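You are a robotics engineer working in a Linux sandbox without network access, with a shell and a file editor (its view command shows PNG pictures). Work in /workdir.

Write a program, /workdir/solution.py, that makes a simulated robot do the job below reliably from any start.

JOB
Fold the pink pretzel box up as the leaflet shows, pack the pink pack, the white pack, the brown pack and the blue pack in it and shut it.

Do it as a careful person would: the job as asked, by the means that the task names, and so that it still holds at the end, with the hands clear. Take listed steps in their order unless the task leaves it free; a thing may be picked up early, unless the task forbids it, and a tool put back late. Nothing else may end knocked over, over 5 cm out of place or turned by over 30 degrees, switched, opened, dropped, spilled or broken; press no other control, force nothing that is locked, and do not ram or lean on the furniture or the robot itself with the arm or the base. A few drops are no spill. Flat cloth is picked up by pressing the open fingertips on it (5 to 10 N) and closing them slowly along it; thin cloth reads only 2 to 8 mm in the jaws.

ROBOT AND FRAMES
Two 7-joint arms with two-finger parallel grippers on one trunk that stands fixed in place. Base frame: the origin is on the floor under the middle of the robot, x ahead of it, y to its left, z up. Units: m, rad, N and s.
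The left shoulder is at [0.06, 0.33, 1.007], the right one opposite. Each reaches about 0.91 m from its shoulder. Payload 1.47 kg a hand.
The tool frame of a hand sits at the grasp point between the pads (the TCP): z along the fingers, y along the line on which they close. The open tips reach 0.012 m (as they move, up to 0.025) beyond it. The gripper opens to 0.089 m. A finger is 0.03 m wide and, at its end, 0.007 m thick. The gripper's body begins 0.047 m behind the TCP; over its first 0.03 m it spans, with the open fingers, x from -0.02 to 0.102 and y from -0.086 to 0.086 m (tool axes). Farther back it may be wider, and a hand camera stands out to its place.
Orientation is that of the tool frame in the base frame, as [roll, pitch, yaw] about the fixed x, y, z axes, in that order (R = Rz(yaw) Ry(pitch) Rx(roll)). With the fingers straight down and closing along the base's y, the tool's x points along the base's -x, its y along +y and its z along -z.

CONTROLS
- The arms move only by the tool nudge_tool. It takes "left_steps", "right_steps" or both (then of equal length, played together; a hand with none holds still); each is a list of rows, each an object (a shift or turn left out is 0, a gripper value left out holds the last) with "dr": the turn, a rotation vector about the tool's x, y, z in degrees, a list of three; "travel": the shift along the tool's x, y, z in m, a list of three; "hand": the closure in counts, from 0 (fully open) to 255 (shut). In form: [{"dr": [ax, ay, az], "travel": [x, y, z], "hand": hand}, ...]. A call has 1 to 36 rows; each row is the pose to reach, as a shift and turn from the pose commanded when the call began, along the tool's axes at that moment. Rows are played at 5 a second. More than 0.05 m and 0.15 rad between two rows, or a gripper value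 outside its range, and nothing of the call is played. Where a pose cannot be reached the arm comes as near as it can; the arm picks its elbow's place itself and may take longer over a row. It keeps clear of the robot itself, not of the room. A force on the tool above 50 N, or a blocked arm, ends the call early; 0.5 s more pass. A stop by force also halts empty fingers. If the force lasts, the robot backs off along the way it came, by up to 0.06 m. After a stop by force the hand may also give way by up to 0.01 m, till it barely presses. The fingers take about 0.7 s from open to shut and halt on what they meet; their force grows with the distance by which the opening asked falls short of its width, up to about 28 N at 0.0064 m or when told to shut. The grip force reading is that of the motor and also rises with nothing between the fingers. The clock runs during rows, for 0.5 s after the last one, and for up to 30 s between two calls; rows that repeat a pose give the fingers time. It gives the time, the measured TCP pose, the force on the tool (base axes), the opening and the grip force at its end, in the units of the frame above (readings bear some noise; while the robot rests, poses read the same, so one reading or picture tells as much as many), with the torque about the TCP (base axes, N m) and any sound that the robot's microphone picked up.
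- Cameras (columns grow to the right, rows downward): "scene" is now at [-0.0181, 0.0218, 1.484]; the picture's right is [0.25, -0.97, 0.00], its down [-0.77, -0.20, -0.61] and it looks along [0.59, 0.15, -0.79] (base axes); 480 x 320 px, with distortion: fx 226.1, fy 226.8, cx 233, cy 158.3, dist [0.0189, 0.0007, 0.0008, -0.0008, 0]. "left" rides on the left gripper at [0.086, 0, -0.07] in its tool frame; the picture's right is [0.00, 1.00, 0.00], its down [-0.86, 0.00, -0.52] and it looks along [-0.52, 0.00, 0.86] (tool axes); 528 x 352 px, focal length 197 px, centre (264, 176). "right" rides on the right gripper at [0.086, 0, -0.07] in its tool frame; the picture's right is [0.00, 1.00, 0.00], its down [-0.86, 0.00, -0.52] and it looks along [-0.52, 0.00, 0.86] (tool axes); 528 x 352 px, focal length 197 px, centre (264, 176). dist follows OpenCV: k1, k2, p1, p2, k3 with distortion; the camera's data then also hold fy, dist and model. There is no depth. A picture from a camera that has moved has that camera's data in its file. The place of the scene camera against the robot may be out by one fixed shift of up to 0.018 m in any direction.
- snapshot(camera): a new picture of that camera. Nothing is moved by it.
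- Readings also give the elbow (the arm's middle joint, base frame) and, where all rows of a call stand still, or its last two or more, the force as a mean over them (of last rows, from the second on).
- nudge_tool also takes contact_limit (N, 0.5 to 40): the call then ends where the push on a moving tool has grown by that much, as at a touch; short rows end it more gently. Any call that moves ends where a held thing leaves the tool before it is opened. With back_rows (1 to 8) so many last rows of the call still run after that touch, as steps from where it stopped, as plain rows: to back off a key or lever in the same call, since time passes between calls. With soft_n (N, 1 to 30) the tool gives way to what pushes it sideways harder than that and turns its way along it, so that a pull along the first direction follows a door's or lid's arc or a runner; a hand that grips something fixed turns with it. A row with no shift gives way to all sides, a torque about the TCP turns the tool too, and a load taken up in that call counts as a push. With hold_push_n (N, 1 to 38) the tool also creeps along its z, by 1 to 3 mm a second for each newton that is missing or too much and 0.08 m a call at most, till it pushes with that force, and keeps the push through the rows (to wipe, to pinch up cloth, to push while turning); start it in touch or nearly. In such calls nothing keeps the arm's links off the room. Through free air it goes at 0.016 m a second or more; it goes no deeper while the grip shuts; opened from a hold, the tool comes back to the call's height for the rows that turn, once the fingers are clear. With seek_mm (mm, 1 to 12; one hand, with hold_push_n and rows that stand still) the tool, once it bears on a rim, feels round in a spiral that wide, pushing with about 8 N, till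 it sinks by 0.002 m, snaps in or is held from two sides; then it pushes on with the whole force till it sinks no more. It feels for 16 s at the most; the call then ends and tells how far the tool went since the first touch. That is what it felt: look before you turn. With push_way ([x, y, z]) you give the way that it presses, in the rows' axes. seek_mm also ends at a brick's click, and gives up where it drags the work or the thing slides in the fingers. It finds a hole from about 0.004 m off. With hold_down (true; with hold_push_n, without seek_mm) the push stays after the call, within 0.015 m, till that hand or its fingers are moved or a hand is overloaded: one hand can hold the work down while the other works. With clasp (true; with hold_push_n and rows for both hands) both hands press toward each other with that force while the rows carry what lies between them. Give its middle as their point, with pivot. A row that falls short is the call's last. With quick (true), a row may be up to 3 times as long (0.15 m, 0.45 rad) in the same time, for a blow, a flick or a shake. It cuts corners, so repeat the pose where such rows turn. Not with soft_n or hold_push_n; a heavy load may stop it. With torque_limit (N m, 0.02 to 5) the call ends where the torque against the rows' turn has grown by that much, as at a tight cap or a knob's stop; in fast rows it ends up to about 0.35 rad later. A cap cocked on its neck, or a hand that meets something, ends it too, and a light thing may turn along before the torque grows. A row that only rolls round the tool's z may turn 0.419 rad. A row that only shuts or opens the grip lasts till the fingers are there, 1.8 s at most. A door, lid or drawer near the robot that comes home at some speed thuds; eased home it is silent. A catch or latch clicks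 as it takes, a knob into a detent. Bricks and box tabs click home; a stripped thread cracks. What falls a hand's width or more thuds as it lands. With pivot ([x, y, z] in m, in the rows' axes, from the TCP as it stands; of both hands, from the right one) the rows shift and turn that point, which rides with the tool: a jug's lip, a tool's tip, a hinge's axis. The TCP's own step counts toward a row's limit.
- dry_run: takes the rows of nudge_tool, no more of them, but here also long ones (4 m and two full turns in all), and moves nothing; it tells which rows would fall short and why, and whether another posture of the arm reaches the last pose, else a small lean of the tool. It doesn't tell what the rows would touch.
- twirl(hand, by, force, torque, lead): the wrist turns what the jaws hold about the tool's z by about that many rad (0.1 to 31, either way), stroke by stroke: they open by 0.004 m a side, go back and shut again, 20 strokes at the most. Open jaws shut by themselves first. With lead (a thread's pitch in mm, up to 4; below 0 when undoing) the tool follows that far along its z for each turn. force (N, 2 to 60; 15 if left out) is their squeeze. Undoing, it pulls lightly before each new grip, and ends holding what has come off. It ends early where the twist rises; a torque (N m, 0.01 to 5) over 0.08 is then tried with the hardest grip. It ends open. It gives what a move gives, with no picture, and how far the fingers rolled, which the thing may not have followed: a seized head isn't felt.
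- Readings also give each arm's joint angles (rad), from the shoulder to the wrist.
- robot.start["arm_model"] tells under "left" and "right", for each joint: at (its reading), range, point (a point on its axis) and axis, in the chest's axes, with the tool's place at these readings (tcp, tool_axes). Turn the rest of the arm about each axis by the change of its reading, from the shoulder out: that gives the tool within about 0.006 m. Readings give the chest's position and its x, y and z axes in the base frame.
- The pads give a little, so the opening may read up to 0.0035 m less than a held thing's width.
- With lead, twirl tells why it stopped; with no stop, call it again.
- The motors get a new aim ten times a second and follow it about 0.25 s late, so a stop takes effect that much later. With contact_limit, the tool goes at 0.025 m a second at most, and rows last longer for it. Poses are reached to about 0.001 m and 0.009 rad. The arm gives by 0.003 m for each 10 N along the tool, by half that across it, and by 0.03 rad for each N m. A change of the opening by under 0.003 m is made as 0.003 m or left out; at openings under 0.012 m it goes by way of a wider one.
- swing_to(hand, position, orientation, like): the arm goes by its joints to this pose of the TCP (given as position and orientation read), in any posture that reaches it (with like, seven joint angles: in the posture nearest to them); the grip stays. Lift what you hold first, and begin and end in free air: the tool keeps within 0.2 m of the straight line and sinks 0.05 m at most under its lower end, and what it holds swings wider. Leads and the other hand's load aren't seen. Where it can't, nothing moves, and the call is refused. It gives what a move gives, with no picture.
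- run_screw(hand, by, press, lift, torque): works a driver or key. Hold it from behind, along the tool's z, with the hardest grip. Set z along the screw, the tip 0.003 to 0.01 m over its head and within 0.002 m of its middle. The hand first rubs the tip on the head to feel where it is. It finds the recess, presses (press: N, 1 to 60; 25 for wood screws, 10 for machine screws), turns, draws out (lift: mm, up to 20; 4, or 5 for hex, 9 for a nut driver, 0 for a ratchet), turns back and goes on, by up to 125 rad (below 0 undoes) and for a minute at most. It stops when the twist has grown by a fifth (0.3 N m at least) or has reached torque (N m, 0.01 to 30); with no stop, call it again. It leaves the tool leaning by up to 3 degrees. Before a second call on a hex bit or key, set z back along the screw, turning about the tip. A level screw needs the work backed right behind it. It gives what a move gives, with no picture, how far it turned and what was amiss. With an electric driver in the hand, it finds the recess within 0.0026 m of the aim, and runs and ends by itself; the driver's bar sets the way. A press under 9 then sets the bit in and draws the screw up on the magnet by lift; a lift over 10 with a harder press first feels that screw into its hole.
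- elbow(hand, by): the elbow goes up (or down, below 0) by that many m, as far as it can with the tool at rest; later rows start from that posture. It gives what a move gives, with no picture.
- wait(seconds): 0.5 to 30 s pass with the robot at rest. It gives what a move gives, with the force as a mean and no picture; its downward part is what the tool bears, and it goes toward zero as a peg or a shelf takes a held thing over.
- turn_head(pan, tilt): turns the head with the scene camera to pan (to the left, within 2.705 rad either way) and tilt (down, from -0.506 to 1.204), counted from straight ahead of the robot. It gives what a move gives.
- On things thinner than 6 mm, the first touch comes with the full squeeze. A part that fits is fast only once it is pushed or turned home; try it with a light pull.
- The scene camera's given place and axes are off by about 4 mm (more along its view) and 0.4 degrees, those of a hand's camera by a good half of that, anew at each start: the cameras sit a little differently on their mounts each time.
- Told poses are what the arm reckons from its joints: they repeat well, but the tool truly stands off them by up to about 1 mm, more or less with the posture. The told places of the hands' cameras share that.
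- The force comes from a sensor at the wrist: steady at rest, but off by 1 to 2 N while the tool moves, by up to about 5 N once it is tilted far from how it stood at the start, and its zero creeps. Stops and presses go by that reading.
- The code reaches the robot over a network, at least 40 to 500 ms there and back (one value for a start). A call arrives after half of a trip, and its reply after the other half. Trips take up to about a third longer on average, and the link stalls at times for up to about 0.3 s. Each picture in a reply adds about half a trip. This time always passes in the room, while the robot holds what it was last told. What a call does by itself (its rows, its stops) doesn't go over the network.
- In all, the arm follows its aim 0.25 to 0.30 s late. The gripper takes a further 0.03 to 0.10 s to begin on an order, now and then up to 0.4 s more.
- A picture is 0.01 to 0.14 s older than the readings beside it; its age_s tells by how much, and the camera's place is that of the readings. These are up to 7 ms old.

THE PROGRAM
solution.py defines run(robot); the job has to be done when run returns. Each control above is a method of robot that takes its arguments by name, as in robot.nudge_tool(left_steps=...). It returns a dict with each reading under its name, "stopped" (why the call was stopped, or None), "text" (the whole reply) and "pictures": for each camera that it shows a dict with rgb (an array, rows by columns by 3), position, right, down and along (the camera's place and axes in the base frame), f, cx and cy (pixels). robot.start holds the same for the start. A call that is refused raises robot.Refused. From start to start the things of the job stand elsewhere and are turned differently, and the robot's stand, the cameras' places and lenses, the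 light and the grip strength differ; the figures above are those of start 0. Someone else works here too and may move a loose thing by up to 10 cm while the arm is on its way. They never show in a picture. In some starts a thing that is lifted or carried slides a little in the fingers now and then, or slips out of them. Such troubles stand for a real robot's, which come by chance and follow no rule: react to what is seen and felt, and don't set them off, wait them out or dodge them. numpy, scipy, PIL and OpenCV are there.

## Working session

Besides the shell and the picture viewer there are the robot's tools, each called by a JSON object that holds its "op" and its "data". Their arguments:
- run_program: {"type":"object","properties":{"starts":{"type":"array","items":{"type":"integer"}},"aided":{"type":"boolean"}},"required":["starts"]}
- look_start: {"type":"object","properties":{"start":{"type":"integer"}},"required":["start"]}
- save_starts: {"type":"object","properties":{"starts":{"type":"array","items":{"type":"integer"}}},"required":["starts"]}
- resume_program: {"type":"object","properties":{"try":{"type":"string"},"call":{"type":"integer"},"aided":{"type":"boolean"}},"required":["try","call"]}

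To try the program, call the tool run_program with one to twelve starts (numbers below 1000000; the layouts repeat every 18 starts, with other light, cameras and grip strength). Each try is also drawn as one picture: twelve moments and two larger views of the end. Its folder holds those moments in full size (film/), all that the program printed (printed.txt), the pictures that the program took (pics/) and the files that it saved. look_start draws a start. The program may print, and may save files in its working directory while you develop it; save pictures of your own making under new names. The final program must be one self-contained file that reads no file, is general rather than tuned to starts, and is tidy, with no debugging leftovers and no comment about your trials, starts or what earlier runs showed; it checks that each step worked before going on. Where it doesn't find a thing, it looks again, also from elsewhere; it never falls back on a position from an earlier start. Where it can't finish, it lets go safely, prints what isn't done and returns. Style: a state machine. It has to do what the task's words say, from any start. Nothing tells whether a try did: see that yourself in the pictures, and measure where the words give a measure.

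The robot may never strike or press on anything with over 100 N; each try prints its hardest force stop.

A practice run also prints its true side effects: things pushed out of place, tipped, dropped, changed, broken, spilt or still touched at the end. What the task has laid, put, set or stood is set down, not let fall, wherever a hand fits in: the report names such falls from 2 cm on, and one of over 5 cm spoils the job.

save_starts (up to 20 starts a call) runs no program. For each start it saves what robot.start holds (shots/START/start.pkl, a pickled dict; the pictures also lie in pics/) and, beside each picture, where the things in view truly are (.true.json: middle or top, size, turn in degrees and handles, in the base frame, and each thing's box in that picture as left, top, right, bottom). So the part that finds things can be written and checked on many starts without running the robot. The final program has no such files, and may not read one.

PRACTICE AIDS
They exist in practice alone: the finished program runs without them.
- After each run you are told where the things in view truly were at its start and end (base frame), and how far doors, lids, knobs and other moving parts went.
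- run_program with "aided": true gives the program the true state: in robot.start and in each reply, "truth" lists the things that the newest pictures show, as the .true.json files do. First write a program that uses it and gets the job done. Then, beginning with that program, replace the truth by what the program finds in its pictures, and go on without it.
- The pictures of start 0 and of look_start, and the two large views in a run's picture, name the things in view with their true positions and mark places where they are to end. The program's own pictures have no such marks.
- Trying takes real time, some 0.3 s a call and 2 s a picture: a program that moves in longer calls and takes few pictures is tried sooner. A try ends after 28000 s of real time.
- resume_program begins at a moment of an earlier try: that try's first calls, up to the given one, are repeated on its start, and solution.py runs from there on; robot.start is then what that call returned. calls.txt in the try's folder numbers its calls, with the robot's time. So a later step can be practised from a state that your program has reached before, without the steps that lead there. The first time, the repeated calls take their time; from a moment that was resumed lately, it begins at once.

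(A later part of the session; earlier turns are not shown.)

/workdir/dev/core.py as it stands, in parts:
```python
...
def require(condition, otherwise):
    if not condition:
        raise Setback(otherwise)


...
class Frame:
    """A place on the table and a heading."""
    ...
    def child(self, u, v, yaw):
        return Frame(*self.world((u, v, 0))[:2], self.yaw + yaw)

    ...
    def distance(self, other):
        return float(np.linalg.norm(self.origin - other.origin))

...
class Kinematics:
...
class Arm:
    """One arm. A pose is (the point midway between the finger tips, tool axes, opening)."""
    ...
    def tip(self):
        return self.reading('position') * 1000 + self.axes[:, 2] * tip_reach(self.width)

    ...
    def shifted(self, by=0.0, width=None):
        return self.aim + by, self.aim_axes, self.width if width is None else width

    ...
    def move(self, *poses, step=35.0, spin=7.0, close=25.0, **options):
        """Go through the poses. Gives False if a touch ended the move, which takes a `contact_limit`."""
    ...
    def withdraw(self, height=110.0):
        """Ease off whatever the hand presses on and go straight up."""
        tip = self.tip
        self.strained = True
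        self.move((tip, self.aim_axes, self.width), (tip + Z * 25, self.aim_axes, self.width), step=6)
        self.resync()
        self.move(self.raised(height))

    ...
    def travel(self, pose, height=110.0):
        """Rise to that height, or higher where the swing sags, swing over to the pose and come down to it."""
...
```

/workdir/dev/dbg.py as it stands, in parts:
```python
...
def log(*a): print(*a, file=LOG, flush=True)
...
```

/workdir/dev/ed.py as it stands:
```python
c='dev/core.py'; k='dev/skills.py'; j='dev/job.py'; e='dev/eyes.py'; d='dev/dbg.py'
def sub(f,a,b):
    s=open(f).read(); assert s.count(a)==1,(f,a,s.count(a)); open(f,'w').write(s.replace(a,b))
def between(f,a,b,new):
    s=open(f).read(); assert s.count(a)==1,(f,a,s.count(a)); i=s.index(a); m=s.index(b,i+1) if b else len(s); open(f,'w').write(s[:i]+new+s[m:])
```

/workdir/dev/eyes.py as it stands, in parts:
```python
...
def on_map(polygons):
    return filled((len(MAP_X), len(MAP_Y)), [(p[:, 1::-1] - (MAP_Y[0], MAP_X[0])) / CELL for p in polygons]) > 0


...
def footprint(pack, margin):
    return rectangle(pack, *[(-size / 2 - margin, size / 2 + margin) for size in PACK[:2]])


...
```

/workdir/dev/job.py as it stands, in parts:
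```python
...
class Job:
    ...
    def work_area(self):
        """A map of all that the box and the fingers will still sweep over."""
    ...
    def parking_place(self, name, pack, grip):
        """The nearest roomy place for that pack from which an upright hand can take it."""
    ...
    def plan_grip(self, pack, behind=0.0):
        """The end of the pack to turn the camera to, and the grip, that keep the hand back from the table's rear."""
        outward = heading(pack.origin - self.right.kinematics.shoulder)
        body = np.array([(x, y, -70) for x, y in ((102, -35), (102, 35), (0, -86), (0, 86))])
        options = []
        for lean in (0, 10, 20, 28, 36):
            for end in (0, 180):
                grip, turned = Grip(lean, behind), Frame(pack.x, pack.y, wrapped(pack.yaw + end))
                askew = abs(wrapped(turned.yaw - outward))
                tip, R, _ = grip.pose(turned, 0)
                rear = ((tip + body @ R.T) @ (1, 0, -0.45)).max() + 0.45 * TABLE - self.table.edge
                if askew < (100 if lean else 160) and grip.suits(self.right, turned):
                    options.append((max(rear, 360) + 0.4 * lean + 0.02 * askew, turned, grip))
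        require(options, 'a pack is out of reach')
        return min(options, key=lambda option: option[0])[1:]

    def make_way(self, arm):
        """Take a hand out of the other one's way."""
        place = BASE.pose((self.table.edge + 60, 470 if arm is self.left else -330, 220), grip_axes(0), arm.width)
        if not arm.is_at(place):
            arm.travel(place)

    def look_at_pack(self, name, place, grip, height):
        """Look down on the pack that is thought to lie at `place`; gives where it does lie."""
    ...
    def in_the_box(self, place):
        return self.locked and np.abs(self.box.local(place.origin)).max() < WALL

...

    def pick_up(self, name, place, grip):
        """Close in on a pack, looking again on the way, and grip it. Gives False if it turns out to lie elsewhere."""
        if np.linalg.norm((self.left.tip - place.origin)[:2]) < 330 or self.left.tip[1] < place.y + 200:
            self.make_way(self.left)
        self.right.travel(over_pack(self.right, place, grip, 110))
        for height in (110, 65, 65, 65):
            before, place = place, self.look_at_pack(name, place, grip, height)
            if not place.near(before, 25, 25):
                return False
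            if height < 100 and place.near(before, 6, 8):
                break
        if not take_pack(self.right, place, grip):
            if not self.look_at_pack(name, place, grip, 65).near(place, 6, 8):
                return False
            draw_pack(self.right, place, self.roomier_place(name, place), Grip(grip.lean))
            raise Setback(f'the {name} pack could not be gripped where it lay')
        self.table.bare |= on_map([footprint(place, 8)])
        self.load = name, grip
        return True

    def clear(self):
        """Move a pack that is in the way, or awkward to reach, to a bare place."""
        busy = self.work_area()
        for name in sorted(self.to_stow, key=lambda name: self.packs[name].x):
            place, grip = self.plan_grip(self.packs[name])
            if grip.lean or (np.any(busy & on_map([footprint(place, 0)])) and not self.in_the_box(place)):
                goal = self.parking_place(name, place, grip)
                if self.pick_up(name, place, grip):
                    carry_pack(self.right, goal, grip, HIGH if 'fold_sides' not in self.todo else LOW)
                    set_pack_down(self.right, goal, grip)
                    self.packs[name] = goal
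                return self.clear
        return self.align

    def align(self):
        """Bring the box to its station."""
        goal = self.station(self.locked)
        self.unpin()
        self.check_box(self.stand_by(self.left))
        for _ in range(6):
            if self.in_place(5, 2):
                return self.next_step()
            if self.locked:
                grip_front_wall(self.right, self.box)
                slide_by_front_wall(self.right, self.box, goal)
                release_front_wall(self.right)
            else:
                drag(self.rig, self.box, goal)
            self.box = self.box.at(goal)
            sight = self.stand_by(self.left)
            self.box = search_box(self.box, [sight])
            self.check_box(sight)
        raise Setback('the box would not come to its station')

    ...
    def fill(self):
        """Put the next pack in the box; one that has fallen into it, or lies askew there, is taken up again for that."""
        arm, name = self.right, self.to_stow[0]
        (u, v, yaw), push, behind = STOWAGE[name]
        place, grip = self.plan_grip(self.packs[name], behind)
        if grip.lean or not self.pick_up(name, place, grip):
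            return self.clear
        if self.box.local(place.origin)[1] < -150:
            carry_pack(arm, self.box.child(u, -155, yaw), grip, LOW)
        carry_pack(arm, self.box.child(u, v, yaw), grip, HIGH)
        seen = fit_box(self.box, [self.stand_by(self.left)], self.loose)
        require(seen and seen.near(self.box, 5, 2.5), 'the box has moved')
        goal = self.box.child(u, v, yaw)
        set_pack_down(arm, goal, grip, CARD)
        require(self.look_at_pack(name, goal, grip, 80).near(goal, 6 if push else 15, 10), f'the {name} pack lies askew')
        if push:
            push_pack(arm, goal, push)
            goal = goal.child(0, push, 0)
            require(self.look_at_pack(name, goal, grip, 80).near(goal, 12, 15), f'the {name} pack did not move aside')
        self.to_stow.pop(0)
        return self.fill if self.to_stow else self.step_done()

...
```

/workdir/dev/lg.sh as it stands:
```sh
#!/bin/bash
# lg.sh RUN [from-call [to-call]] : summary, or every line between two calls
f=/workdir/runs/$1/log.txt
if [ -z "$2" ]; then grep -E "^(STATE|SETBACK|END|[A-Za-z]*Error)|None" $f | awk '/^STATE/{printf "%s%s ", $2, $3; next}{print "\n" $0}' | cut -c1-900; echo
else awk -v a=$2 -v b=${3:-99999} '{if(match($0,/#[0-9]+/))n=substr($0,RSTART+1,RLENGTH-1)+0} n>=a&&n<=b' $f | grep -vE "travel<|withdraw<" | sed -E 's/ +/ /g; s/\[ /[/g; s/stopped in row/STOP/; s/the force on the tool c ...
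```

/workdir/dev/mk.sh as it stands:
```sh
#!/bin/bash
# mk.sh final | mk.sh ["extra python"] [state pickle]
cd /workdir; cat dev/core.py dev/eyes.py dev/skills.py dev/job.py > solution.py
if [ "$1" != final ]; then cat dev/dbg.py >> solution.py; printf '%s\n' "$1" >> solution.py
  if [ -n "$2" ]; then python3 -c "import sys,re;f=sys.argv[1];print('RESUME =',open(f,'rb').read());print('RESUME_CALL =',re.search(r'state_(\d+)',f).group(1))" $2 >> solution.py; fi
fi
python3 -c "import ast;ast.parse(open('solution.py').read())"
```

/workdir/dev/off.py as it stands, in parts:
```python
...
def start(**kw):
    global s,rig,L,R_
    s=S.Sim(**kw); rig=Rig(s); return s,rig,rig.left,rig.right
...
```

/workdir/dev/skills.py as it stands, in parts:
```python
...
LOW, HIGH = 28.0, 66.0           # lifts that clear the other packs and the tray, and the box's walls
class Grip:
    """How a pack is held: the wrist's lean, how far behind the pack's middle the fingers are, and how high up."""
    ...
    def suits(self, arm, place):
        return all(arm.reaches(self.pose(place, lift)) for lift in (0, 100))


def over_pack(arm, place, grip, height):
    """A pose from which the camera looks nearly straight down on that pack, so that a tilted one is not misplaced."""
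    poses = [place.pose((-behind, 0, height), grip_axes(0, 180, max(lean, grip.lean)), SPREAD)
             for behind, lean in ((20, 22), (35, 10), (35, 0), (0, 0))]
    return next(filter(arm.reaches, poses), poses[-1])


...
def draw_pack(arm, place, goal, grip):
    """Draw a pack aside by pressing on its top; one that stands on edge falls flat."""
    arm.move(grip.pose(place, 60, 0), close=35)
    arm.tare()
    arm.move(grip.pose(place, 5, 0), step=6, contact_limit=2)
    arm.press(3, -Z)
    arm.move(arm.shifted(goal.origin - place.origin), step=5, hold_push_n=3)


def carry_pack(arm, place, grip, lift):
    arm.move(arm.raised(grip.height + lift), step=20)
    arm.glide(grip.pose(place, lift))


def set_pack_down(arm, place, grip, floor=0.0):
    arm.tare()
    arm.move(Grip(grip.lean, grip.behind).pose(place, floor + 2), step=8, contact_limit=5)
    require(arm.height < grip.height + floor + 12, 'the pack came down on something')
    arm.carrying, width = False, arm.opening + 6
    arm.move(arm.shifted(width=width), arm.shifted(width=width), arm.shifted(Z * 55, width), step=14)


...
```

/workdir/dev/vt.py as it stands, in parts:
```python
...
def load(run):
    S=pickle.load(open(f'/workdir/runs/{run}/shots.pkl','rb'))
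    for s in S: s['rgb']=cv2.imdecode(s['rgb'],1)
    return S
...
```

{"op": "run_program", "data": {"starts": [37,38,26,27,28,29], "aided": true}}

```text
start 37: the program ran to its end; ended at 772 s after 465 calls; force stops 0; side effects: none; picture: runs/093_start37/film.png
truly, at the start (base frame, m): pink pretzel box middle [0.543, 0.095, 0.741], turned 38.0 degrees; pink pack middle [0.421, -0.138, 0.75], turned -95.0 degrees; pink pretzel box inside top [0.542, 0.095, 0.742], turned 38.0 degrees; white pack middle [0.395, -0.265, 0.75], turned -103.0 degrees; brown pack middle [0.649, -0.163, 0.75], turned 68.0 degrees; blue pack middle [0.591, -0.254, 0.75], turned 101.0 degrees; white tray middle [0.51, -0.44, 0.75], turned -90.0 degrees; pink pretzel box left front ear middle [0.526, -0.063, 0.741], turned to -0.0 degrees (shut 90.0, open 0.0); pink pretzel box left back ear middle [0.386, 0.116, 0.741], turned to 0.0 degrees (shut 90.0, open 0.0); pink pretzel box left side middle [0.456, 0.027, 0.741], turned to -0.0 degrees (shut 90.0, open 0.0); pink pretzel box left lid wing middle [0.322, 0.212, 0.741], turned to 0.0 degrees (shut 90.0, open 0.0); pink pretzel box back wall middle [0.473, 0.185, 0.741], turned to -0.0 degrees (shut 90.0, open 0.0); pink pretzel box lid middle [0.405, 0.272, 0.741], turned to 0.0 degrees (shut 90.0, open 0.0); pink pretzel box inner wall middle [0.649, -0.042, 0.741], turned to -0.0 degrees (shut 90.0, open 0.0); pink pretzel box wall top middle [0.631, -0.019, 0.741], turned to -0.0 degrees (shut 90.0, open 0.0); pink pretzel box front wall middle [0.613, 0.004, 0.741], turned to -0.0 degrees (shut 90.0, open 0.0)
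truly, at the end (base frame, m): pink pretzel box middle [0.433, -0.021, 0.741], turned 17.0 degrees; pink pretzel box wall top middle [0.458, -0.103, 0.795], turned to 85.6 degrees (shut 90.0, open 0.0); pink pretzel box front wall middle [0.459, -0.105, 0.768], turned to 89.5 degrees (shut 90.0, open 0.0); pink pretzel box lid flap middle [0.456, -0.097, 0.774], turned to 88.4 degrees (shut 90.0, open 0.0); pink pretzel box inner wall middle [0.457, -0.1, 0.769], turned to 93.6 degrees (shut 90.0, open 0.0); pink pretzel box lid middle [0.431, -0.016, 0.796], turned to 91.4 degrees (shut 90.0, open 0.0); pink pretzel box right lid wing middle [0.509, 0.004, 0.774], turned to 90.6 degrees (shut 90.0, open 0.0); pink pretzel box right side middle [0.512, 0.003, 0.768], turned to 90.3 degrees (shut 90.0, open 0.0); pink pretzel box left lid wing middle [0.356, -0.044, 0.774], turned to 89.6 degrees (shut 90.0, open 0.0); pink pretzel box left side middle [0.353, -0.046, 0.768], turned to 89.5 degrees (shut 90.0, open 0.0); white tray middle [0.51, -0.44, 0.75], turned -90.0 degrees; pink pretzel box back wall middle [0.407, 0.063, 0.768], turned to 87.9 degrees (shut 90.0, open 0.0); box leaflet middle [0.867, 0.028, 0.873], turned -91.0 degrees
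truly, parts that move: pink pretzel box left front ear turns from 90 (shut) to 0 (open) degrees: -0 at the start, -11.3 to 161.5 on the way, 89.6 at the end; pink pretzel box left back ear turns from 90 (shut) to 0 (open) degrees: 0 at the start, -11.3 to 172 on the way, 92.5 at the end; pink pretzel box left side turns from 90 (shut) to 0 (open) degrees: -0 at the start, -0 to 144.3 on the way, 89.5 at the end; pink pretzel box left lid wing turns from 90 (shut) to 0 (open) degrees: 0 at the start, 0 to 172 on the way, 89.6 at the end; pink pretzel box back wall turns from 90 (shut) to 0 (open) degrees: -0 at the start, -2.3 to 90.5 on the way, 87.9 at the end; pink pretzel box lid turns from 90 (shut) to 0 (open) degrees: 0 at the start, -0.1 to 91.6 on the way, 91.4 at the end; pink pretzel box inner wall turns from 90 (shut) to 0 (open) degrees: -0 at the start, -0 to 108.2 on the way, 93.6 at the end; pink pretzel box wall top turns from 90 (shut) to 0 (open) degrees: -0 at the start, -0.1 to 88.3 on the way, 85.6 at the end
Done.

start 38: the program ran to its end; ended at 705 s after 440 calls; force stops 0; side effects: none; picture: runs/093_start38/film.png
truly, at the start (base frame, m): pink pretzel box middle [0.475, 0.174, 0.741], turned 18.0 degrees; pink pack middle [0.48, -0.075, 0.75], turned -88.0 degrees; pink pretzel box inside top [0.475, 0.176, 0.742], turned 18.0 degrees; white pack middle [0.436, -0.156, 0.75], turned -103.0 degrees; brown pack middle [0.651, -0.046, 0.75], turned -104.0 degrees; blue pack middle [0.625, -0.168, 0.75], turned -104.0 degrees; pink pretzel box back wall middle [0.44, 0.283, 0.741], turned to -0.0 degrees (shut 90.0, open 0.0); pink pretzel box left back ear middle [0.335, 0.249, 0.741], turned to 0.0 degrees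 (shut 90.0, open 0.0); pink pretzel box left side middle [0.37, 0.141, 0.741], turned to -0.0 degrees (shut 90.0, open 0.0); pink pretzel box left front ear middle [0.405, 0.032, 0.741], turned to -0.0 degrees (shut 90.0, open 0.0); pink pretzel box right back ear middle [0.545, 0.316, 0.741], turned to 0.0 degrees (shut 90.0, open 0.0); pink pretzel box lid middle [0.407, 0.388, 0.741], turned to -0.0 degrees (shut 90.0, open 0.0); pink pretzel box left lid wing middle [0.309, 0.361, 0.741], turned to -0.0 degrees (shut 90.0, open 0.0); pink pretzel box right side middle [0.58, 0.208, 0.741], turned to -0.0 degrees (shut 90.0, open 0.0); pink pretzel box front wall middle [0.51, 0.066, 0.741], turned to -0.0 degrees (shut 90.0, open 0.0); pink pretzel box inner wall middle [0.527, 0.01, 0.741], turned to -0.0 degrees (shut 90.0, open 0.0)
truly, at the end (base frame, m): pink pretzel box middle [0.483, 0.005, 0.741], turned 18.0 degrees; pink pack middle [0.535, -0.012, 0.752], turned 18.0 degrees; pink pretzel box inside top [0.483, 0.006, 0.742], turned 18.0 degrees; white pack middle [0.465, -0.047, 0.752], turned -72.0 degrees; brown pack middle [0.429, 0.028, 0.752], turned 21.0 degrees; blue pack middle [0.719, -0.197, 0.75], turned -103.0 degrees; pink pretzel box wall top middle [0.509, -0.076, 0.795], turned to 85.7 degrees (shut 90.0, open 0.0); pink pretzel box lid flap middle [0.388, 0.302, 0.767], turned to 78.7 degrees (shut 90.0, open 0.0); pink pretzel box front wall middle [0.51, -0.078, 0.768], turned to 89.5 degrees (shut 90.0, open 0.0); pink pretzel box inner wall middle [0.508, -0.073, 0.769], turned to 93.5 degrees (shut 90.0, open 0.0); pink pretzel box right lid wing middle [0.49, 0.246, 0.764], turned to 90.6 degrees (shut 90.0, open 0.0); pink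 pretzel box left lid wing middle [0.338, 0.198, 0.764], turned to 89.9 degrees (shut 90.0, open 0.0); pink pretzel box left front ear middle [0.457, -0.092, 0.768], turned to 89.6 degrees (shut 90.0, open 0.0); pink pretzel box lid middle [0.415, 0.219, 0.743], turned to 1.1 degrees (shut 90.0, open 0.0); pink pretzel box right side middle [0.562, 0.03, 0.768], turned to 90.5 degrees (shut 90.0, open 0.0); white tray middle [0.56, -0.34, 0.75], turned -90.0 degrees
truly, parts that move: pink pretzel box back wall turns from 90 (shut) to 0 (open) degrees: -0 at the start, -2.4 to 90.5 on the way, 0 at the end; pink pretzel box left back ear turns from 90 (shut) to 0 (open) degrees: 0 at the start, -13.6 to 172 on the way, 92.7 at the end; pink pretzel box left side turns from 90 (shut) to 0 (open) degrees: -0 at the start, -0 to 145.4 on the way, 89.1 at the end; pink pretzel box left front ear turns from 90 (shut) to 0 (open) degrees: -0 at the start, -13.7 to 164.5 on the way, 89.6 at the end; pink pretzel box right back ear turns from 90 (shut) to 0 (open) degrees: 0 at the start, -8.9 to 172 on the way, 91.1 at the end; pink pretzel box lid turns from 90 (shut) to 0 (open) degrees: -0 at the start, -0 to 25.1 on the way, 1.1 at the end; pink pretzel box left lid wing turns from 90 (shut) to 0 (open) degrees: -0 at the start, -0 to 172 on the way, 89.9 at the end; pink pretzel box right side turns from 90 (shut) to 0 (open) degrees: -0 at the start, -0 to 143.2 on the way, 90.5 at the end
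Not done: not every pack is in the box, the lid is not shut.

start 26: the program ran to its end; ended at 785 s after 475 calls; force stops 0; side effects: none; picture: runs/093_start26/film.png
truly, at the start (base frame, m): pink pretzel box middle [0.536, 0.234, 0.741], turned 0.0 degrees; pink pack middle [0.474, -0.059, 0.75], turned -180.0 degrees; pink pretzel box inside top [0.536, 0.235, 0.742], turned 0.0 degrees; white pack middle [0.383, -0.072, 0.75], turned 120.0 degrees; brown pack middle [0.671, -0.03, 0.75], turned 159.0 degrees; blue pack middle [0.574, -0.084, 0.75], turned 92.0 degrees; pink pretzel box left side middle [0.426, 0.235, 0.741], turned to -0.0 degrees (shut 90.0, open 0.0); pink pretzel box left front ear middle [0.425, 0.121, 0.741], turned to -0.0 degrees (shut 90.0, open 0.0); pink pretzel box front wall middle [0.536, 0.12, 0.741], turned to -0.0 degrees (shut 90.0, open 0.0); pink pretzel box left back ear middle [0.427, 0.348, 0.741], turned to 0.0 degrees (shut 90.0, open 0.0); pink pretzel box wall top middle [0.536, 0.091, 0.741], turned to -0.0 degrees (shut 90.0, open 0.0); pink pretzel box inner wall middle [0.535, 0.062, 0.741], turned to -0.0 degrees (shut 90.0, open 0.0); pink pretzel box back wall middle [0.537, 0.348, 0.741], turned to -0.0 degrees (shut 90.0, open 0.0); white tray middle [0.51, -0.29, 0.75], turned -90.0 degrees; pink pretzel box right side middle [0.647, 0.234, 0.741], turned to -0.0 degrees (shut 90.0, open 0.0); pink pretzel box right front ear middle [0.646, 0.12, 0.741], turned to -0.0 degrees (shut 90.0, open 0.0)
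truly, at the end (base frame, m): pink pretzel box middle [0.431, -0.02, 0.741], turned 19.0 degrees; pink pretzel box wall top middle [0.458, -0.1, 0.795], turned to 85.5 degrees (shut 90.0, open 0.0); pink pretzel box lid flap middle [0.456, -0.094, 0.775], turned to 88.5 degrees (shut 90.0, open 0.0); pink pretzel box front wall middle [0.459, -0.102, 0.768], turned to 89.5 degrees (shut 90.0, open 0.0); pink pretzel box inner wall middle [0.457, -0.097, 0.769], turned to 93.7 degrees (shut 90.0, open 0.0); white tray middle [0.51, -0.29, 0.75], turned -90.0 degrees; pink pretzel box lid middle [0.429, -0.014, 0.796], turned to 91.3 degrees (shut 90.0, open 0.0); pink pretzel box right lid wing middle [0.507, 0.007, 0.775], turned to 89.9 degrees (shut 90.0, open 0.0); pink pretzel box right side middle [0.51, 0.007, 0.768], turned to 90.1 degrees (shut 90.0, open 0.0); pink pretzel box left lid wing middle [0.354, -0.044, 0.775], turned to 88.5 degrees (shut 90.0, open 0.0); pink pretzel box left side middle [0.352, -0.046, 0.768], turned to 89.4 degrees (shut 90.0, open 0.0); pink pretzel box back wall middle [0.403, 0.064, 0.768], turned to 87.8 degrees (shut 90.0, open 0.0)
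truly, parts that move: pink pretzel box left side turns from 90 (shut) to 0 (open) degrees: -0 at the start, -0 to 143.6 on the way, 89.4 at the end; pink pretzel box left front ear turns from 90 (shut) to 0 (open) degrees: -0 at the start, -9.9 to 162.4 on the way, 89.6 at the end; pink pretzel box front wall turns from 90 (shut) to 0 (open) degrees: -0 at the start, -0 to 96.4 on the way, 89.5 at the end; pink pretzel box left back ear turns from 90 (shut) to 0 (open) degrees: 0 at the start, -9.8 to 172 on the way, 90.4 at the end; pink pretzel box wall top turns from 90 (shut) to 0 (open) degrees: -0 at the start, -0.1 to 88.4 on the way, 85.5 at the end; pink pretzel box inner wall turns from 90 (shut) to 0 (open) degrees: -0 at the start, -0 to 109.2 on the way, 93.7 at the end; pink pretzel box back wall turns from 90 (shut) to 0 (open) degrees: -0 at the start, -2.5 to 90.5 on the way, 87.8 at the end; pink pretzel box right side turns from 90 (shut) to 0 (open) degrees: -0 at the start, -0 to 141.7 on the way, 90.1 at the end
Done.

start 27: the program ran to its end; ended at 946 s after 498 calls; force stops 0; side effects: none; picture: runs/093_start27/film.png
truly, at the start (base frame, m): pink pretzel box middle [0.651, 0.226, 0.741], turned 18.0 degrees; pink pack middle [0.546, -0.03, 0.75], turned -21.0 degrees; pink pretzel box inside top [0.651, 0.227, 0.742], turned 18.0 degrees; white pack middle [0.514, -0.15, 0.75], turned 132.0 degrees; brown pack middle [0.701, -0.031, 0.75], turned -80.0 degrees; blue pack middle [0.763, -0.177, 0.75], turned -65.0 degrees; white tray middle [0.61, -0.34, 0.75], turned -90.0 degrees; pink pretzel box left side middle [0.546, 0.191, 0.741], turned to -0.0 degrees (shut 90.0, open 0.0); pink pretzel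 box left back ear middle [0.511, 0.299, 0.741], turned to 0.0 degrees (shut 90.0, open 0.0); pink pretzel box left front ear middle [0.583, 0.083, 0.741], turned to -0.0 degrees (shut 90.0, open 0.0); pink pretzel box left lid wing middle [0.483, 0.411, 0.741], turned to 0.0 degrees (shut 90.0, open 0.0); pink pretzel box inner wall middle [0.706, 0.063, 0.741], turned to -0.0 degrees (shut 90.0, open 0.0); pink pretzel box back wall middle [0.615, 0.335, 0.741], turned to -0.0 degrees (shut 90.0, open 0.0); pink pretzel box front wall middle [0.687, 0.118, 0.741], turned to -0.0 degrees (shut 90.0, open 0.0); pink pretzel box wall top middle [0.697, 0.09, 0.741], turned to -0.0 degrees (shut 90.0, open 0.0)
truly, at the end (base frame, m): pink pretzel box middle [0.533, 0.018, 0.741], turned 18.0 degrees; pink pretzel box wall top middle [0.559, -0.063, 0.795], turned to 85.5 degrees (shut 90.0, open 0.0); pink pretzel box front wall middle [0.56, -0.065, 0.768], turned to 89.5 degrees (shut 90.0, open 0.0); pink pretzel box lid flap middle [0.557, -0.057, 0.774], turned to 88.3 degrees (shut 90.0, open 0.0); pink pretzel box inner wall middle [0.558, -0.06, 0.769], turned to 93.7 degrees (shut 90.0, open 0.0); pink pretzel box right front ear middle [0.611, -0.046, 0.768], turned to 89.6 degrees (shut 90.0, open 0.0); pink pretzel box lid middle [0.532, 0.023, 0.796], turned to 91.5 degrees (shut 90.0, open 0.0); pink pretzel box right lid wing middle [0.609, 0.044, 0.774], turned to 91.6 degrees (shut 90.0, open 0.0); white tray middle [0.61, -0.34, 0.75], turned -90.0 degrees; pink pretzel box right side middle [0.613, 0.044, 0.768], turned to 90.1 degrees (shut 90.0, open 0.0); pink pretzel box left lid wing middle [0.457, -0.005, 0.774], turned to 90.5 degrees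 (shut 90.0, open 0.0); pink pretzel box left side middle [0.454, -0.007, 0.768], turned to 89.4 degrees (shut 90.0, open 0.0); pink pretzel box back wall middle [0.507, 0.102, 0.768], turned to 87.9 degrees (shut 90.0, open 0.0)
truly, parts that move: pink pretzel box left side turns from 90 (shut) to 0 (open) degrees: -0 at the start, -0 to 144.9 on the way, 89.4 at the end; pink pretzel box left back ear turns from 90 (shut) to 0 (open) degrees: 0 at the start, -12.3 to 172 on the way, 91.8 at the end; pink pretzel box left front ear turns from 90 (shut) to 0 (open) degrees: -0 at the start, -12.3 to 163.7 on the way, 89.6 at the end; pink pretzel box left lid wing turns from 90 (shut) to 0 (open) degrees: 0 at the start, -0.1 to 172 on the way, 90.5 at the end; pink pretzel box inner wall turns from 90 (shut) to 0 (open) degrees: -0 at the start, -0 to 108.7 on the way, 93.7 at the end; pink pretzel box back wall turns from 90 (shut) to 0 (open) degrees: -0 at the start, -1.7 to 90.5 on the way, 87.9 at the end; pink pretzel box front wall turns from 90 (shut) to 0 (open) degrees: -0 at the start, -0 to 96.6 on the way, 89.5 at the end; pink pretzel box wall top turns from 90 (shut) to 0 (open) degrees: -0 at the start, -0.1 to 88.3 on the way, 85.5 at the end
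Done.

start 28: the program ran to its end; ended at 902 s after 542 calls; force stops 0; side effects: none; picture: runs/093_start28/film.png
truly, at the start (base frame, m): pink pretzel box middle [0.629, 0.169, 0.741], turned -26.0 degrees; pink pack middle [0.518, -0.025, 0.752], turned 7.0 degrees; pink pretzel box inside top [0.629, 0.17, 0.742], turned -26.0 degrees; white pack middle [0.562, -0.132, 0.75], turned -93.0 degrees; brown pack middle [0.778, -0.045, 0.75], turned -6.0 degrees; blue pack middle [0.679, -0.076, 0.75], turned -123.0 degrees; pink pretzel box left side middle [0.529, 0.217, 0.741], turned to 0.0 degrees (shut 90.0, open 0.0); pink pretzel box back wall middle [0.679, 0.271, 0.741], turned to -0.0 degrees (shut 90.0, open 0.0); pink pretzel box left back ear middle [0.579, 0.319, 0.741], turned to 0.0 degrees (shut 90.0, open 0.0); white tray middle [0.66, -0.29, 0.75], turned -90.0 degrees; pink pretzel box right side middle [0.728, 0.12, 0.741], turned to -0.0 degrees (shut 90.0, open 0.0); pink pretzel box front wall middle [0.578, 0.066, 0.741], turned to -0.0 degrees (shut 90.0, open 0.0); pink pretzel box right back ear middle [0.777, 0.222, 0.741], turned to 0.0 degrees (shut 90.0, open 0.0); pink pretzel box left front ear middle [0.479, 0.115, 0.741], turned to -0.0 degrees (shut 90.0, open 0.0); pink pretzel box lid middle [0.727, 0.371, 0.741], turned to 0.0 degrees (shut 90.0, open 0.0); pink pretzel box left lid wing middle [0.637, 0.419, 0.741], turned to 0.0 degrees (shut 90.0, open 0.0)
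truly, at the end (base frame, m): pink pretzel box middle [0.581, 0.02, 0.741], turned 19.0 degrees; pink pretzel box wall top middle [0.608, -0.061, 0.795], turned to 85.7 degrees (shut 90.0, open 0.0); pink pretzel box lid flap middle [0.606, -0.055, 0.774], turned to 88.4 degrees (shut 90.0, open 0.0); pink pretzel box front wall middle [0.609, -0.063, 0.768], turned to 89.5 degrees (shut 90.0, open 0.0); pink pretzel box inner wall middle [0.607, -0.058, 0.769], turned to 93.5 degrees (shut 90.0, open 0.0); pink pretzel box right front ear middle [0.66, -0.044, 0.768], turned to 89.6 degrees (shut 90.0, open 0.0); white tray middle [0.66, -0.29, 0.75], turned -90.0 degrees; pink pretzel box lid middle [0.579, 0.025, 0.796], turned to 91.4 degrees (shut 90.0, open 0.0); pink pretzel box right lid wing middle [0.656, 0.046, 0.775], turned to 91.2 degrees (shut 90.0, open 0.0); pink pretzel box right side middle [0.66, 0.046, 0.768], turned to 89.4 degrees (shut 90.0, open 0.0); pink pretzel box left lid wing middle [0.504, -0.004, 0.775], turned to 89.0 degrees (shut 90.0, open 0.0); pink pretzel box left side middle [0.502, -0.007, 0.768], turned to 90.0 degrees (shut 90.0, open 0.0); pink pretzel box back wall middle [0.553, 0.103, 0.768], turned to 87.8 degrees (shut 90.0, open 0.0)
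truly, parts that move: pink pretzel box left side turns from 90 (shut) to 0 (open) degrees: 0 at the start, 0 to 143.8 on the way, 90 at the end; pink pretzel box back wall turns from 90 (shut) to 0 (open) degrees: -0 at the start, -1.5 to 90.5 on the way, 87.8 at the end; pink pretzel box left back ear turns from 90 (shut) to 0 (open) degrees: 0 at the start, -10.4 to 172 on the way, 90.5 at the end; pink pretzel box right side turns from 90 (shut) to 0 (open) degrees: -0 at the start, -0 to 143.2 on the way, 89.4 at the end; pink pretzel box front wall turns from 90 (shut) to 0 (open) degrees: -0 at the start, -0 to 96.8 on the way, 89.5 at the end; pink pretzel box right back ear turns from 90 (shut) to 0 (open) degrees: 0 at the start, -9.1 to 172 on the way, 91.2 at the end; pink pretzel box left front ear turns from 90 (shut) to 0 (open) degrees: -0 at the start, -10.4 to 164 on the way, 89.6 at the end; pink pretzel box lid turns from 90 (shut) to 0 (open) degrees: 0 at the start, -0.1 to 91.6 on the way, 91.4 at the end
clear: the right hand lost what it held
lock_front: the inner wall did not come down against the front wall
Done.

start 29: the program ran to its end; ended at 797 s after 492 calls; force stops 0; side effects: none; picture: runs/093_start29/film.png
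truly, at the start (base frame, m): pink pretzel box middle [0.621, 0.111, 0.741], turned 22.0 degrees; pink pack middle [0.538, -0.141, 0.75], turned 20.0 degrees; pink pretzel box inside top [0.621, 0.112, 0.742], turned 22.0 degrees; white pack middle [0.549, -0.273, 0.75], turned -114.0 degrees; brown pack middle [0.664, -0.19, 0.75], turned -96.0 degrees; blue pack middle [0.861, -0.199, 0.75], turned -75.0 degrees; pink pretzel box left side middle [0.518, 0.07, 0.741], turned to -0.0 degrees (shut 90.0, open 0.0); pink pretzel box left back ear middle [0.477, 0.176, 0.741], turned to 0.0 degrees (shut 90.0, open 0.0); pink pretzel box left front ear middle [0.561, -0.036, 0.741], turned to -0.0 degrees (shut 90.0, open 0.0); pink pretzel box back wall middle [0.579, 0.217, 0.741], turned to -0.0 degrees (shut 90.0, open 0.0); pink pretzel box left lid wing middle [0.443, 0.286, 0.741], turned to 0.0 degrees (shut 90.0, open 0.0); white tray middle [0.66, -0.44, 0.75], turned -90.0 degrees; pink pretzel box front wall middle [0.663, 0.004, 0.741], turned to -0.0 degrees (shut 90.0, open 0.0); pink pretzel box wall top middle [0.674, -0.023, 0.741], turned to -0.0 degrees (shut 90.0, open 0.0); pink pretzel box lid middle [0.538, 0.32, 0.741], turned to 0.0 degrees (shut 90.0, open 0.0); pink pretzel box inner wall middle [0.685, -0.05, 0.741], turned to -0.0 degrees (shut 90.0, open 0.0)
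truly, at the end (base frame, m): pink pretzel box middle [0.58, 0.021, 0.741], turned 18.0 degrees; pink pretzel box wall top middle [0.606, -0.059, 0.795], turned to 85.7 degrees (shut 90.0, open 0.0); pink pretzel box front wall middle [0.606, -0.062, 0.768], turned to 89.5 degrees (shut 90.0, open 0.0); pink pretzel box inner wall middle [0.605, -0.057, 0.769], turned to 93.5 degrees (shut 90.0, open 0.0); pink pretzel box right front ear middle [0.657, -0.043, 0.768], turned to 89.6 degrees (shut 90.0, open 0.0); pink pretzel box lid middle [0.579, 0.025, 0.792], turned to 91.8 degrees (shut 90.0, open 0.0); pink pretzel box right lid wing middle [0.655, 0.046, 0.77], turned to 90.8 degrees (shut 90.0, open 0.0); pink pretzel box right side middle [0.659, 0.047, 0.768], turned to 89.4 degrees (shut 90.0, open 0.0); pink pretzel box left side middle [0.5, -0.004, 0.768], turned to 89.4 degrees (shut 90.0, open 0.0); pink pretzel box back wall middle [0.553, 0.104, 0.768], turned to 90.3 degrees (shut 90.0, open 0.0); white tray middle [0.66, -0.44, 0.75], turned -90.0 degrees; box leaflet middle [0.929, 0.092, 0.873], turned -88.0 degrees; fountain auger middle [0.78, 0.52, 0.815], turned -90.0 degrees; small fountain tier middle [0.675, 0.57, 0.753], turned -90.0 degrees
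truly, parts that move: pink pretzel box left side turns from 90 (shut) to 0 (open) degrees: -0 at the start, -0 to 144 on the way, 89.4 at the end; pink pretzel box left back ear turns from 90 (shut) to 0 (open) degrees: 0 at the start, -10.4 to 172 on the way, 90.1 at the end; pink pretzel box left front ear turns from 90 (shut) to 0 (open) degrees: -0 at the start, -10.5 to 163.4 on the way, 89.6 at the end; pink pretzel box back wall turns from 90 (shut) to 0 (open) degrees: -0 at the start, -3.3 to 90.5 on the way, 90.3 at the end; pink pretzel box left lid wing turns from 90 (shut) to 0 (open) degrees: 0 at the start, -0.5 to 172 on the way, 89 at the end; pink pretzel box front wall turns from 90 (shut) to 0 (open) degrees: -0 at the start, -0 to 96.5 on the way, 89.5 at the end; pink pretzel box wall top turns from 90 (shut) to 0 (open) degrees: -0 at the start, -0.1 to 88.4 on the way, 85.7 at the end; pink pretzel box lid turns from 90 (shut) to 0 (open) degrees: 0 at the start, -0.1 to 91.8 on the way, 91.8 at the end
Done.
```

```bash
cd /workdir; dev/lg.sh 093_start38 | cut -c1-1100; dev/lg.sh 093_start38 405 436 | uniq | cut -c1-150 | head -50; grep table runs/093_start38/log.txt | cut -c1-160
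```

```text
survey#0 clear#13 clear#25 clear#38 clear#51 align#51 fold_sides#84 fold_ears#113 raise_front#156 lock_front#164 align#216 raise_back#228 fold_wings#272 fill#323 fill#346 fill#369 fill#392 clear#404 align#404 fill#405 clear#405 align#405 fill#406 clear#406 align#406 fill#407 clear#407 align#407 fill#408 clear#408 align#408 fill#409 clear#409 align#409 fill#410 clear#410 align#410 fill#411 clear#411 align#411 fill#412 clear#412 align#412 fill#413 clear#413 align#413 fill#414 clear#414 align#414 fill#415 clear#415 align#415 fill#416 clear#416 align#416 fill#417 clear#417 align#417 fill#418 clear#418 align#418 fill#419 clear#419 align#419 fill#420 clear#420 align#420 fill#421 clear#421 align#421 fill#422 clear#422 align#422 fill#423 clear#423 align#423 fill#424 clear#424 align#424 fill#425 clear#425 align#425 fill#426 clear#426 align#426 fill#427 clear#427 align#427 fill#428 clear#428 align
END 704.8 ['fill', 'shut']

STATE fill #405 t689
STATE clear #405 t689
STATE align #405 t689
 FIT [68] [483 4 17.6] 0.92 err [-0.1 -0.4] -0.4 fl=80(79) fbe=88 fw=91(91) nbe=97 nw=89(90) 
STATE fill #406 t689
STATE clear #406 t689
STATE align #406 t689
 FIT [69] [483 5 17.7] 0.92 err [-0.1 -0.3] -0.3 fl=80(79) fbe=88 fw=91(91) nbe=98 nw=89(90) 
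STATE fill #407 t689
STATE clear #407 t689
STATE align #407 t689
 FIT [70] [483 5 17.7] 0.92 err [-0.1 -0.3] -0.3 fl=80(79) fbe=88 fw=91(91) nbe=99 nw=89(90) 
STATE fill #408 t689
STATE clear #408 t689
STATE align #408 t689
 FIT [71] [483 5 17.7] 0.92 err [-0.1 -0.3] -0.3 fl=80(79) fbe=88 fw=91(91) nbe=100 nw=89(90) 
STATE fill #409 t689
STATE clear #409 t689
STATE align #409 t689
 FIT [72] [483 5 17.7] 0.93 err [-0.2 -0.3] -0.3 fl=80(79) fbe=88 fw=91(91) nbe=101 nw=89(90) 
STATE fill #410 t689
STATE clear #410 t689
STATE align #410 t689
 FIT [73] [483 5 17.7] 0.92 err [-0.1 -0.2] -0.3 fl=80(79) fbe=88 fw=91(91) nbe=102 nw=89(90) 
STATE fill #411 t689
STATE clear #411 t689
STATE align #411 t689
 FIT [74] [483 5 17.6] 0.93 err [-0.1 -0.3] -0.4 fl=80(79) fbe=88 fw=91(91) nbe=102 nw=89(90) 
STATE fill #412 t689
STATE clear #412 t689
STATE align #412 t689
 FIT [75] [483 5 17.7] 0.92 err [-0.1 -0.3] -0.3 fl=80(79) fbe=88 fw=91(91) nbe=103 nw=89(90) 
STATE fill #413 t689
STATE clear #413 t689
STATE align #413 t689
 FIT [76] [483 5 17.6] 0.93 err [-0.1 -0.3] -0.4 fl=80(79) fbe=88 fw=91(91) nbe=104 nw=89(90) 
STATE fill #414 t689
STATE clear #414 t689
STATE align #414 t689
 FIT [77] [483 5 17.7] 0.92 err [-0.1 -0.2] -0.3 fl=80(79) fbe=88 fw=91(91) nbe=105 nw=89(90) 
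STATE fill #415 t689
STATE clear #415 t689
STATE align #415 t689
 FIT [78] [483 5 17.7] 0.92 err [-0.1 -0.4] -0.3 fl=80(79) fbe=88 fw=91(91) nbe=106 nw=89(90) 
STATE fill #416 t689
STATE clear #416 t689
STATE align #416 t689
 FIT [79] [483 5 17.7] 0.92 err [-0.1 -0.3] -0.3 fl=80(79) fbe=88 fw=91(91) nbe=107 nw=89(90) 
STATE fill #417 t689
STATE clear #417 t689
  table 348.0 556.0 {'white': '[436 -158 170.0]', 'blue': '[623 -170 170.0]', 'brown': '[650 -48 170.0]', 'pink': '[480 -72 0.0]'} [ 1.6  1.7  0.4 -0.1  0.2  0.
```

```bash
cd /workdir && dev/lg.sh 093_start28 | cut -c1-600; n=$(grep -B1 "SETBACK lock_front" runs/093_start28/log.txt | head -1 | grep -o "#[0-9]*" | tr -d '#'); dev/lg.sh 093_start28 $((n-12)) $((n+4)) | cut -c1-170; cat runs/093_start*/log.txt | grep SAG | awk '{k=$3" "$4; n[k]++; if($2>m[k])m[k]=$2} END{for(k in n)print k,n[k],m[k]}'
```

```text
survey#0 clear#15 clear#27 
SETBACK clear the right hand lost what it held
survey#43 clear#49 clear#61 clear#74 clear#87 align#87 fold_sides#105 fold_ears#134 raise_front#177 lock_front#185 
SETBACK lock_front the inner wall did not come down against the front wall
survey#226 clear#234 align#234 lock_front#251 align#314 raise_back#326 fold_wings#370 fill#421 fill#444 fill#467 fill#490 shut#508 
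END 902.2 []

 #208 t348 l move<apply [0.2 87.6 75.7] F[0.2 -0. -0.1] w88.7 
 #209 t350 l move<lower [0.3 87.9 59.8] F[0.2 0.1 1.2] w88.7 
 #210 t352 l move<press [1.5 87.9 51.8] F[-0.2 0.3 3.7] w89.7 fs=83 ns=83 
 #211 t353 l move<settle_on [1.1 88.3 51.4] F[-0.2 -0.2 3.6] w89.7 
 #212 t355 l move<press [4.5 88.8 39.2] F[-0.8 0.2 13.1] w90.8 fs=92 ns=92 ffe=89 
 #213 t356 l move<settle_on [4.5 88.8 39.1] F[0.3 0.2 13.6] w90.8 
 #214 t357 l move<press [5.6 88.6 38.6] F[0.1 -0.1 15.5] w90.8 
 FIT [35] [529 132 -17.2] 0.90 err [-0.5 -0.1] 0.2 fw=46 wt=-2(1) fs=91(92) fbe=84(85) ffe=86(89) ns=92(92) nbe=81(83) nfe=85 
 #216 t361 r roll_inner_wall<lock_front [53.9 -208.5 109.5] F[0.3 0.1 0.5] w0.0 
 #217 t362 r move<travel [54.3 -208.8 44.4] F[0.3 -0.2 0.1] w0.0 
 #218 t363 r move<roll_inner_wall [54.1 -161.9 44.5] F[0.5 -0. 0.2] w0.0 
 #219 t370 r move<roll_inner_wall [54.7 -81.4 22.5] F[2.6 3.2 3.1] w10.8 wt=77 iw=95 fw=90 
 #220 t372 r move<roll_inner_wall [54.6 -81.9 22.1] F[0.2 -0.7 6.1] w10.1 iw=98 
SETBACK lock_front the inner wall did not come down against the front wall
 #221 t375 r move<open_up [53.9 -84.5 5.9] F[0.5 0.8 0.5] w88.7 fw=49 iw=56 wt=42 
 #222 t377 r move<withdraw [53.8 -84.4 43.4] F[0.4 0.3 0.5] w88.7 
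 #223 t378 r move<withdraw [54.3 -84.7 150.2] F[0.8 0.5 -0.3] w88.7 
 #224 t379 l move<open_up [7.7 89.2 37.8] F[0.5 0.4 15.7] w90.4 
pick_up fill 4 65
pin shut 1 23
survey g 2 87
```

```bash
cd /workdir && cat > /tmp/e6.py <<'EOF'
exec(open('dev/ed.py').read())
between(j,"    def clear(self):","    def align(self):",'''    def park(self, name):
        """Move a pack to a bare place that is easy to reach."""
        place, grip = self.plan_grip(self.packs[name])
        goal = self.parking_place(name, place, grip)
        if self.pick_up(name, place, grip):
            carry_pack(self.right, goal, grip, LOW if 'fold_sides' in self.todo else HIGH)
            set_pack_down(self.right, goal, grip)
            self.packs[name] = goal

    def clear(self):
        """Park the next pack that is in the way or awkward to reach."""
        busy = self.work_area()
        for name in sorted(self.to_stow, key=lambda name: self.packs[name].x):
            place, grip = self.plan_grip(self.packs[name])
            if grip.lean or (np.any(busy & on_map([footprint(place, 0)])) and not self.in_the_box(place)):
                self.park(name)
                return self.clear
        return self.align

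''')
sub(j,'''        if grip.lean or not self.pick_up(name, place, grip):
            return self.clear
''','''        if grip.lean:
            self.park(name)
        if grip.lean or not self.pick_up(name, place, grip):
            return self.clear
''')
EOF
python3 /tmp/e6.py
cat > /tmp/t5.py <<'EOF'
exec(open('/workdir/dev/vt.py').read()); exec(open('/workdir/dev/skills.py').read())
import glob
st=pickle.load(open('shots/2/start.pkl','rb')); K=Kinematics(st,'right')
class A:
    kinematics=K
    reaches=Arm.reaches
for lean in (0,10,20,28,36,45,54):
    out=[]
    for askew in (0,30,60,90):
        r=600
        while Grip(lean).suits(A(),Frame(60+r*math.cos(.4),-330+r*math.sin(.4),23+askew)): r+=5
        out.append(r-5)
    print(lean,out)
for n in range(18):
    T={}
    for f in glob.glob(f'shots/{n}/pics/*.true.json')+glob.glob(f'shots/{n}/*.true.json'):
        J=json.load(open(f)); J=J if isinstance(J,list) else J.get('things',J)
        for t in J:
            if t['name'].endswith(' pack'): T[t['name']]=t
    print(n,[(k[:2],round(math.hypot(t['centre'][0]*1000-60,t['centre'][1]*1000+330))) for k,t in T.items() if math.hypot(t['centre'][0]*1000-60,t['centre'][1]*1000+330)>700])
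EOF
python3 /tmp/t5.py; python3 - <<'EOF'
import re,glob,math
# displacements that the program has met so far
for f in sorted(glob.glob('/workdir/runs/0[6-9]*_start*/log.txt')):
    for m in re.finditer(r'PACK (\w+) \d+ guess \[(\S+) (\S+) (\S+)\] seen \[(\S+) (\S+) (\S+)\]',open(f).read()):
        a=list(map(float,m.groups()[1:])); d=math.hypot(a[0]-a[3],a[1]-a[4])
        if d>25 and 'INJECT' not in open(f).read(): print(f[14:25],m.group(1),a[:2],'->',a[3:5],round(d),'r',round(math.hypot(a[3]-60,a[4]+330)))
EOF
```

```text
0 [705, 705, 705, 705]
10 [755, 745, 730, 705]
20 [800, 785, 750, 700]
28 [830, 815, 765, 695]
36 [855, 835, 775, 690]
45 [875, 850, 780, 685]
54 [885, 860, 785, 670]
0 [('br', 812)]
1 []
2 []
3 []
4 []
5 [('bl', 768)]
6 []
7 []
8 []
9 [('br', 707), ('bl', 719)]
10 [('br', 772)]
11 [('bl', 812)]
12 []
13 [('bl', 703)]
14 []
15 []
16 [('br', 724)]
17 [('br', 714)]
066_start3/ blue [698.0, -232.0] -> [750.0, -252.0] 56 r 694
067_start1/ blue [590.0, -254.0] -> [646.0, -242.0] 57 r 593
067_start6/ pink [372.0, 12.0] -> [352.0, 34.0] 30 r 467
088_start9/ pink [546.0, -30.0] -> [516.0, -1.0] 42 r 562
091_start20 brown [652.0, -46.0] -> [602.0, -76.0] 58 r 599
091_start24 brown [482.0, -24.0] -> [421.0, -22.0] 61 r 475
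091_start24 brown [421.0, -22.0] -> [395.0, -22.0] 26 r 455
093_start26 pink [474.0, -58.0] -> [402.0, -9.0] 87 r 469
093_start38 blue [624.0, -169.0] -> [716.0, -199.0] 97 r 669
```

```bash
cd /workdir && cat > /tmp/e7.py <<'EOF'
exec(open('dev/ed.py').read())
sub(j,'''        """The end of the pack to turn the camera to, and the grip, that keep the hand back from the table's rear."""
''','''        """The end of the pack to turn the camera to, and the grip, that keep the hand back from the table's rear.

        For a pack that is out of the fingers' range it gives the way out to it, and FAR_TOUCH.
        """
''')
sub(j,'''        require(options, 'a pack is out of reach')
        return min(options, key=lambda option: option[0])[1:]
''','''        return min(options, key=lambda option: option[0])[1:] if options else (Frame(pack.x, pack.y, outward), FAR_TOUCH)
''')
between(j,"    def pick_up(self, name, place, grip):","        for height in (110",'''    def approach(self, place, grip):
        if np.linalg.norm((self.left.tip - place.origin)[:2]) < 330 or self.left.tip[1] < place.y + 200:
            self.make_way(self.left)
        self.right.travel(over_pack(self.right, place, grip, 110))

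    def pick_up(self, name, place, grip):
        """Close in on a pack, looking again on the way, and grip it. Gives False if it turns out to lie elsewhere."""
        self.approach(place, grip)
''')
sub(j,'''        place, grip = self.plan_grip(self.packs[name])
        goal = self.parking_place(name, place, grip)
''','''        place, grip = self.plan_grip(self.packs[name])
        if grip is FAR_TOUCH:
            return self.draw_nearer(name, place)
        goal = self.parking_place(name, place, grip)
''')
sub(j,'''    def park(self, name):''','''    def draw_nearer(self, name, place):
        self.approach(place, FAR_TOUCH)
        if self.look_at_pack(name, place, FAR_TOUCH, 110).distance(place) < 6:
            goal = place.child(-50, 0, 0)
            draw_pack(self.right, place, goal, FAR_TOUCH)
            self.look_at_pack(name, goal, FAR_TOUCH, 110)

    def park(self, name):''')
sub(k,'''

def over_pack(''','''

FAR_TOUCH = Grip(42, 5)          # for a finger tip on a pack at the end of the arm's reach


def over_pack(''')
sub(k,'''    arm.move(arm.shifted(goal.origin - place.origin), step=5, hold_push_n=3)
''','''    arm.move(arm.shifted(goal.origin - place.origin), step=5, hold_push_n=3, push_way=(-Z @ arm.aim_axes).tolist())
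    arm.withdraw(70)
''')
EOF
python3 /tmp/e7.py; dev/mk.sh "MAX_FAILS=3; STOP_AT=('align',)
_s=Grip.suits
Grip.suits=lambda self,arm,place: _s(self,arm,place) and math.hypot(place.x-60,place.y+330)<735"
```

```text
(no output)
```

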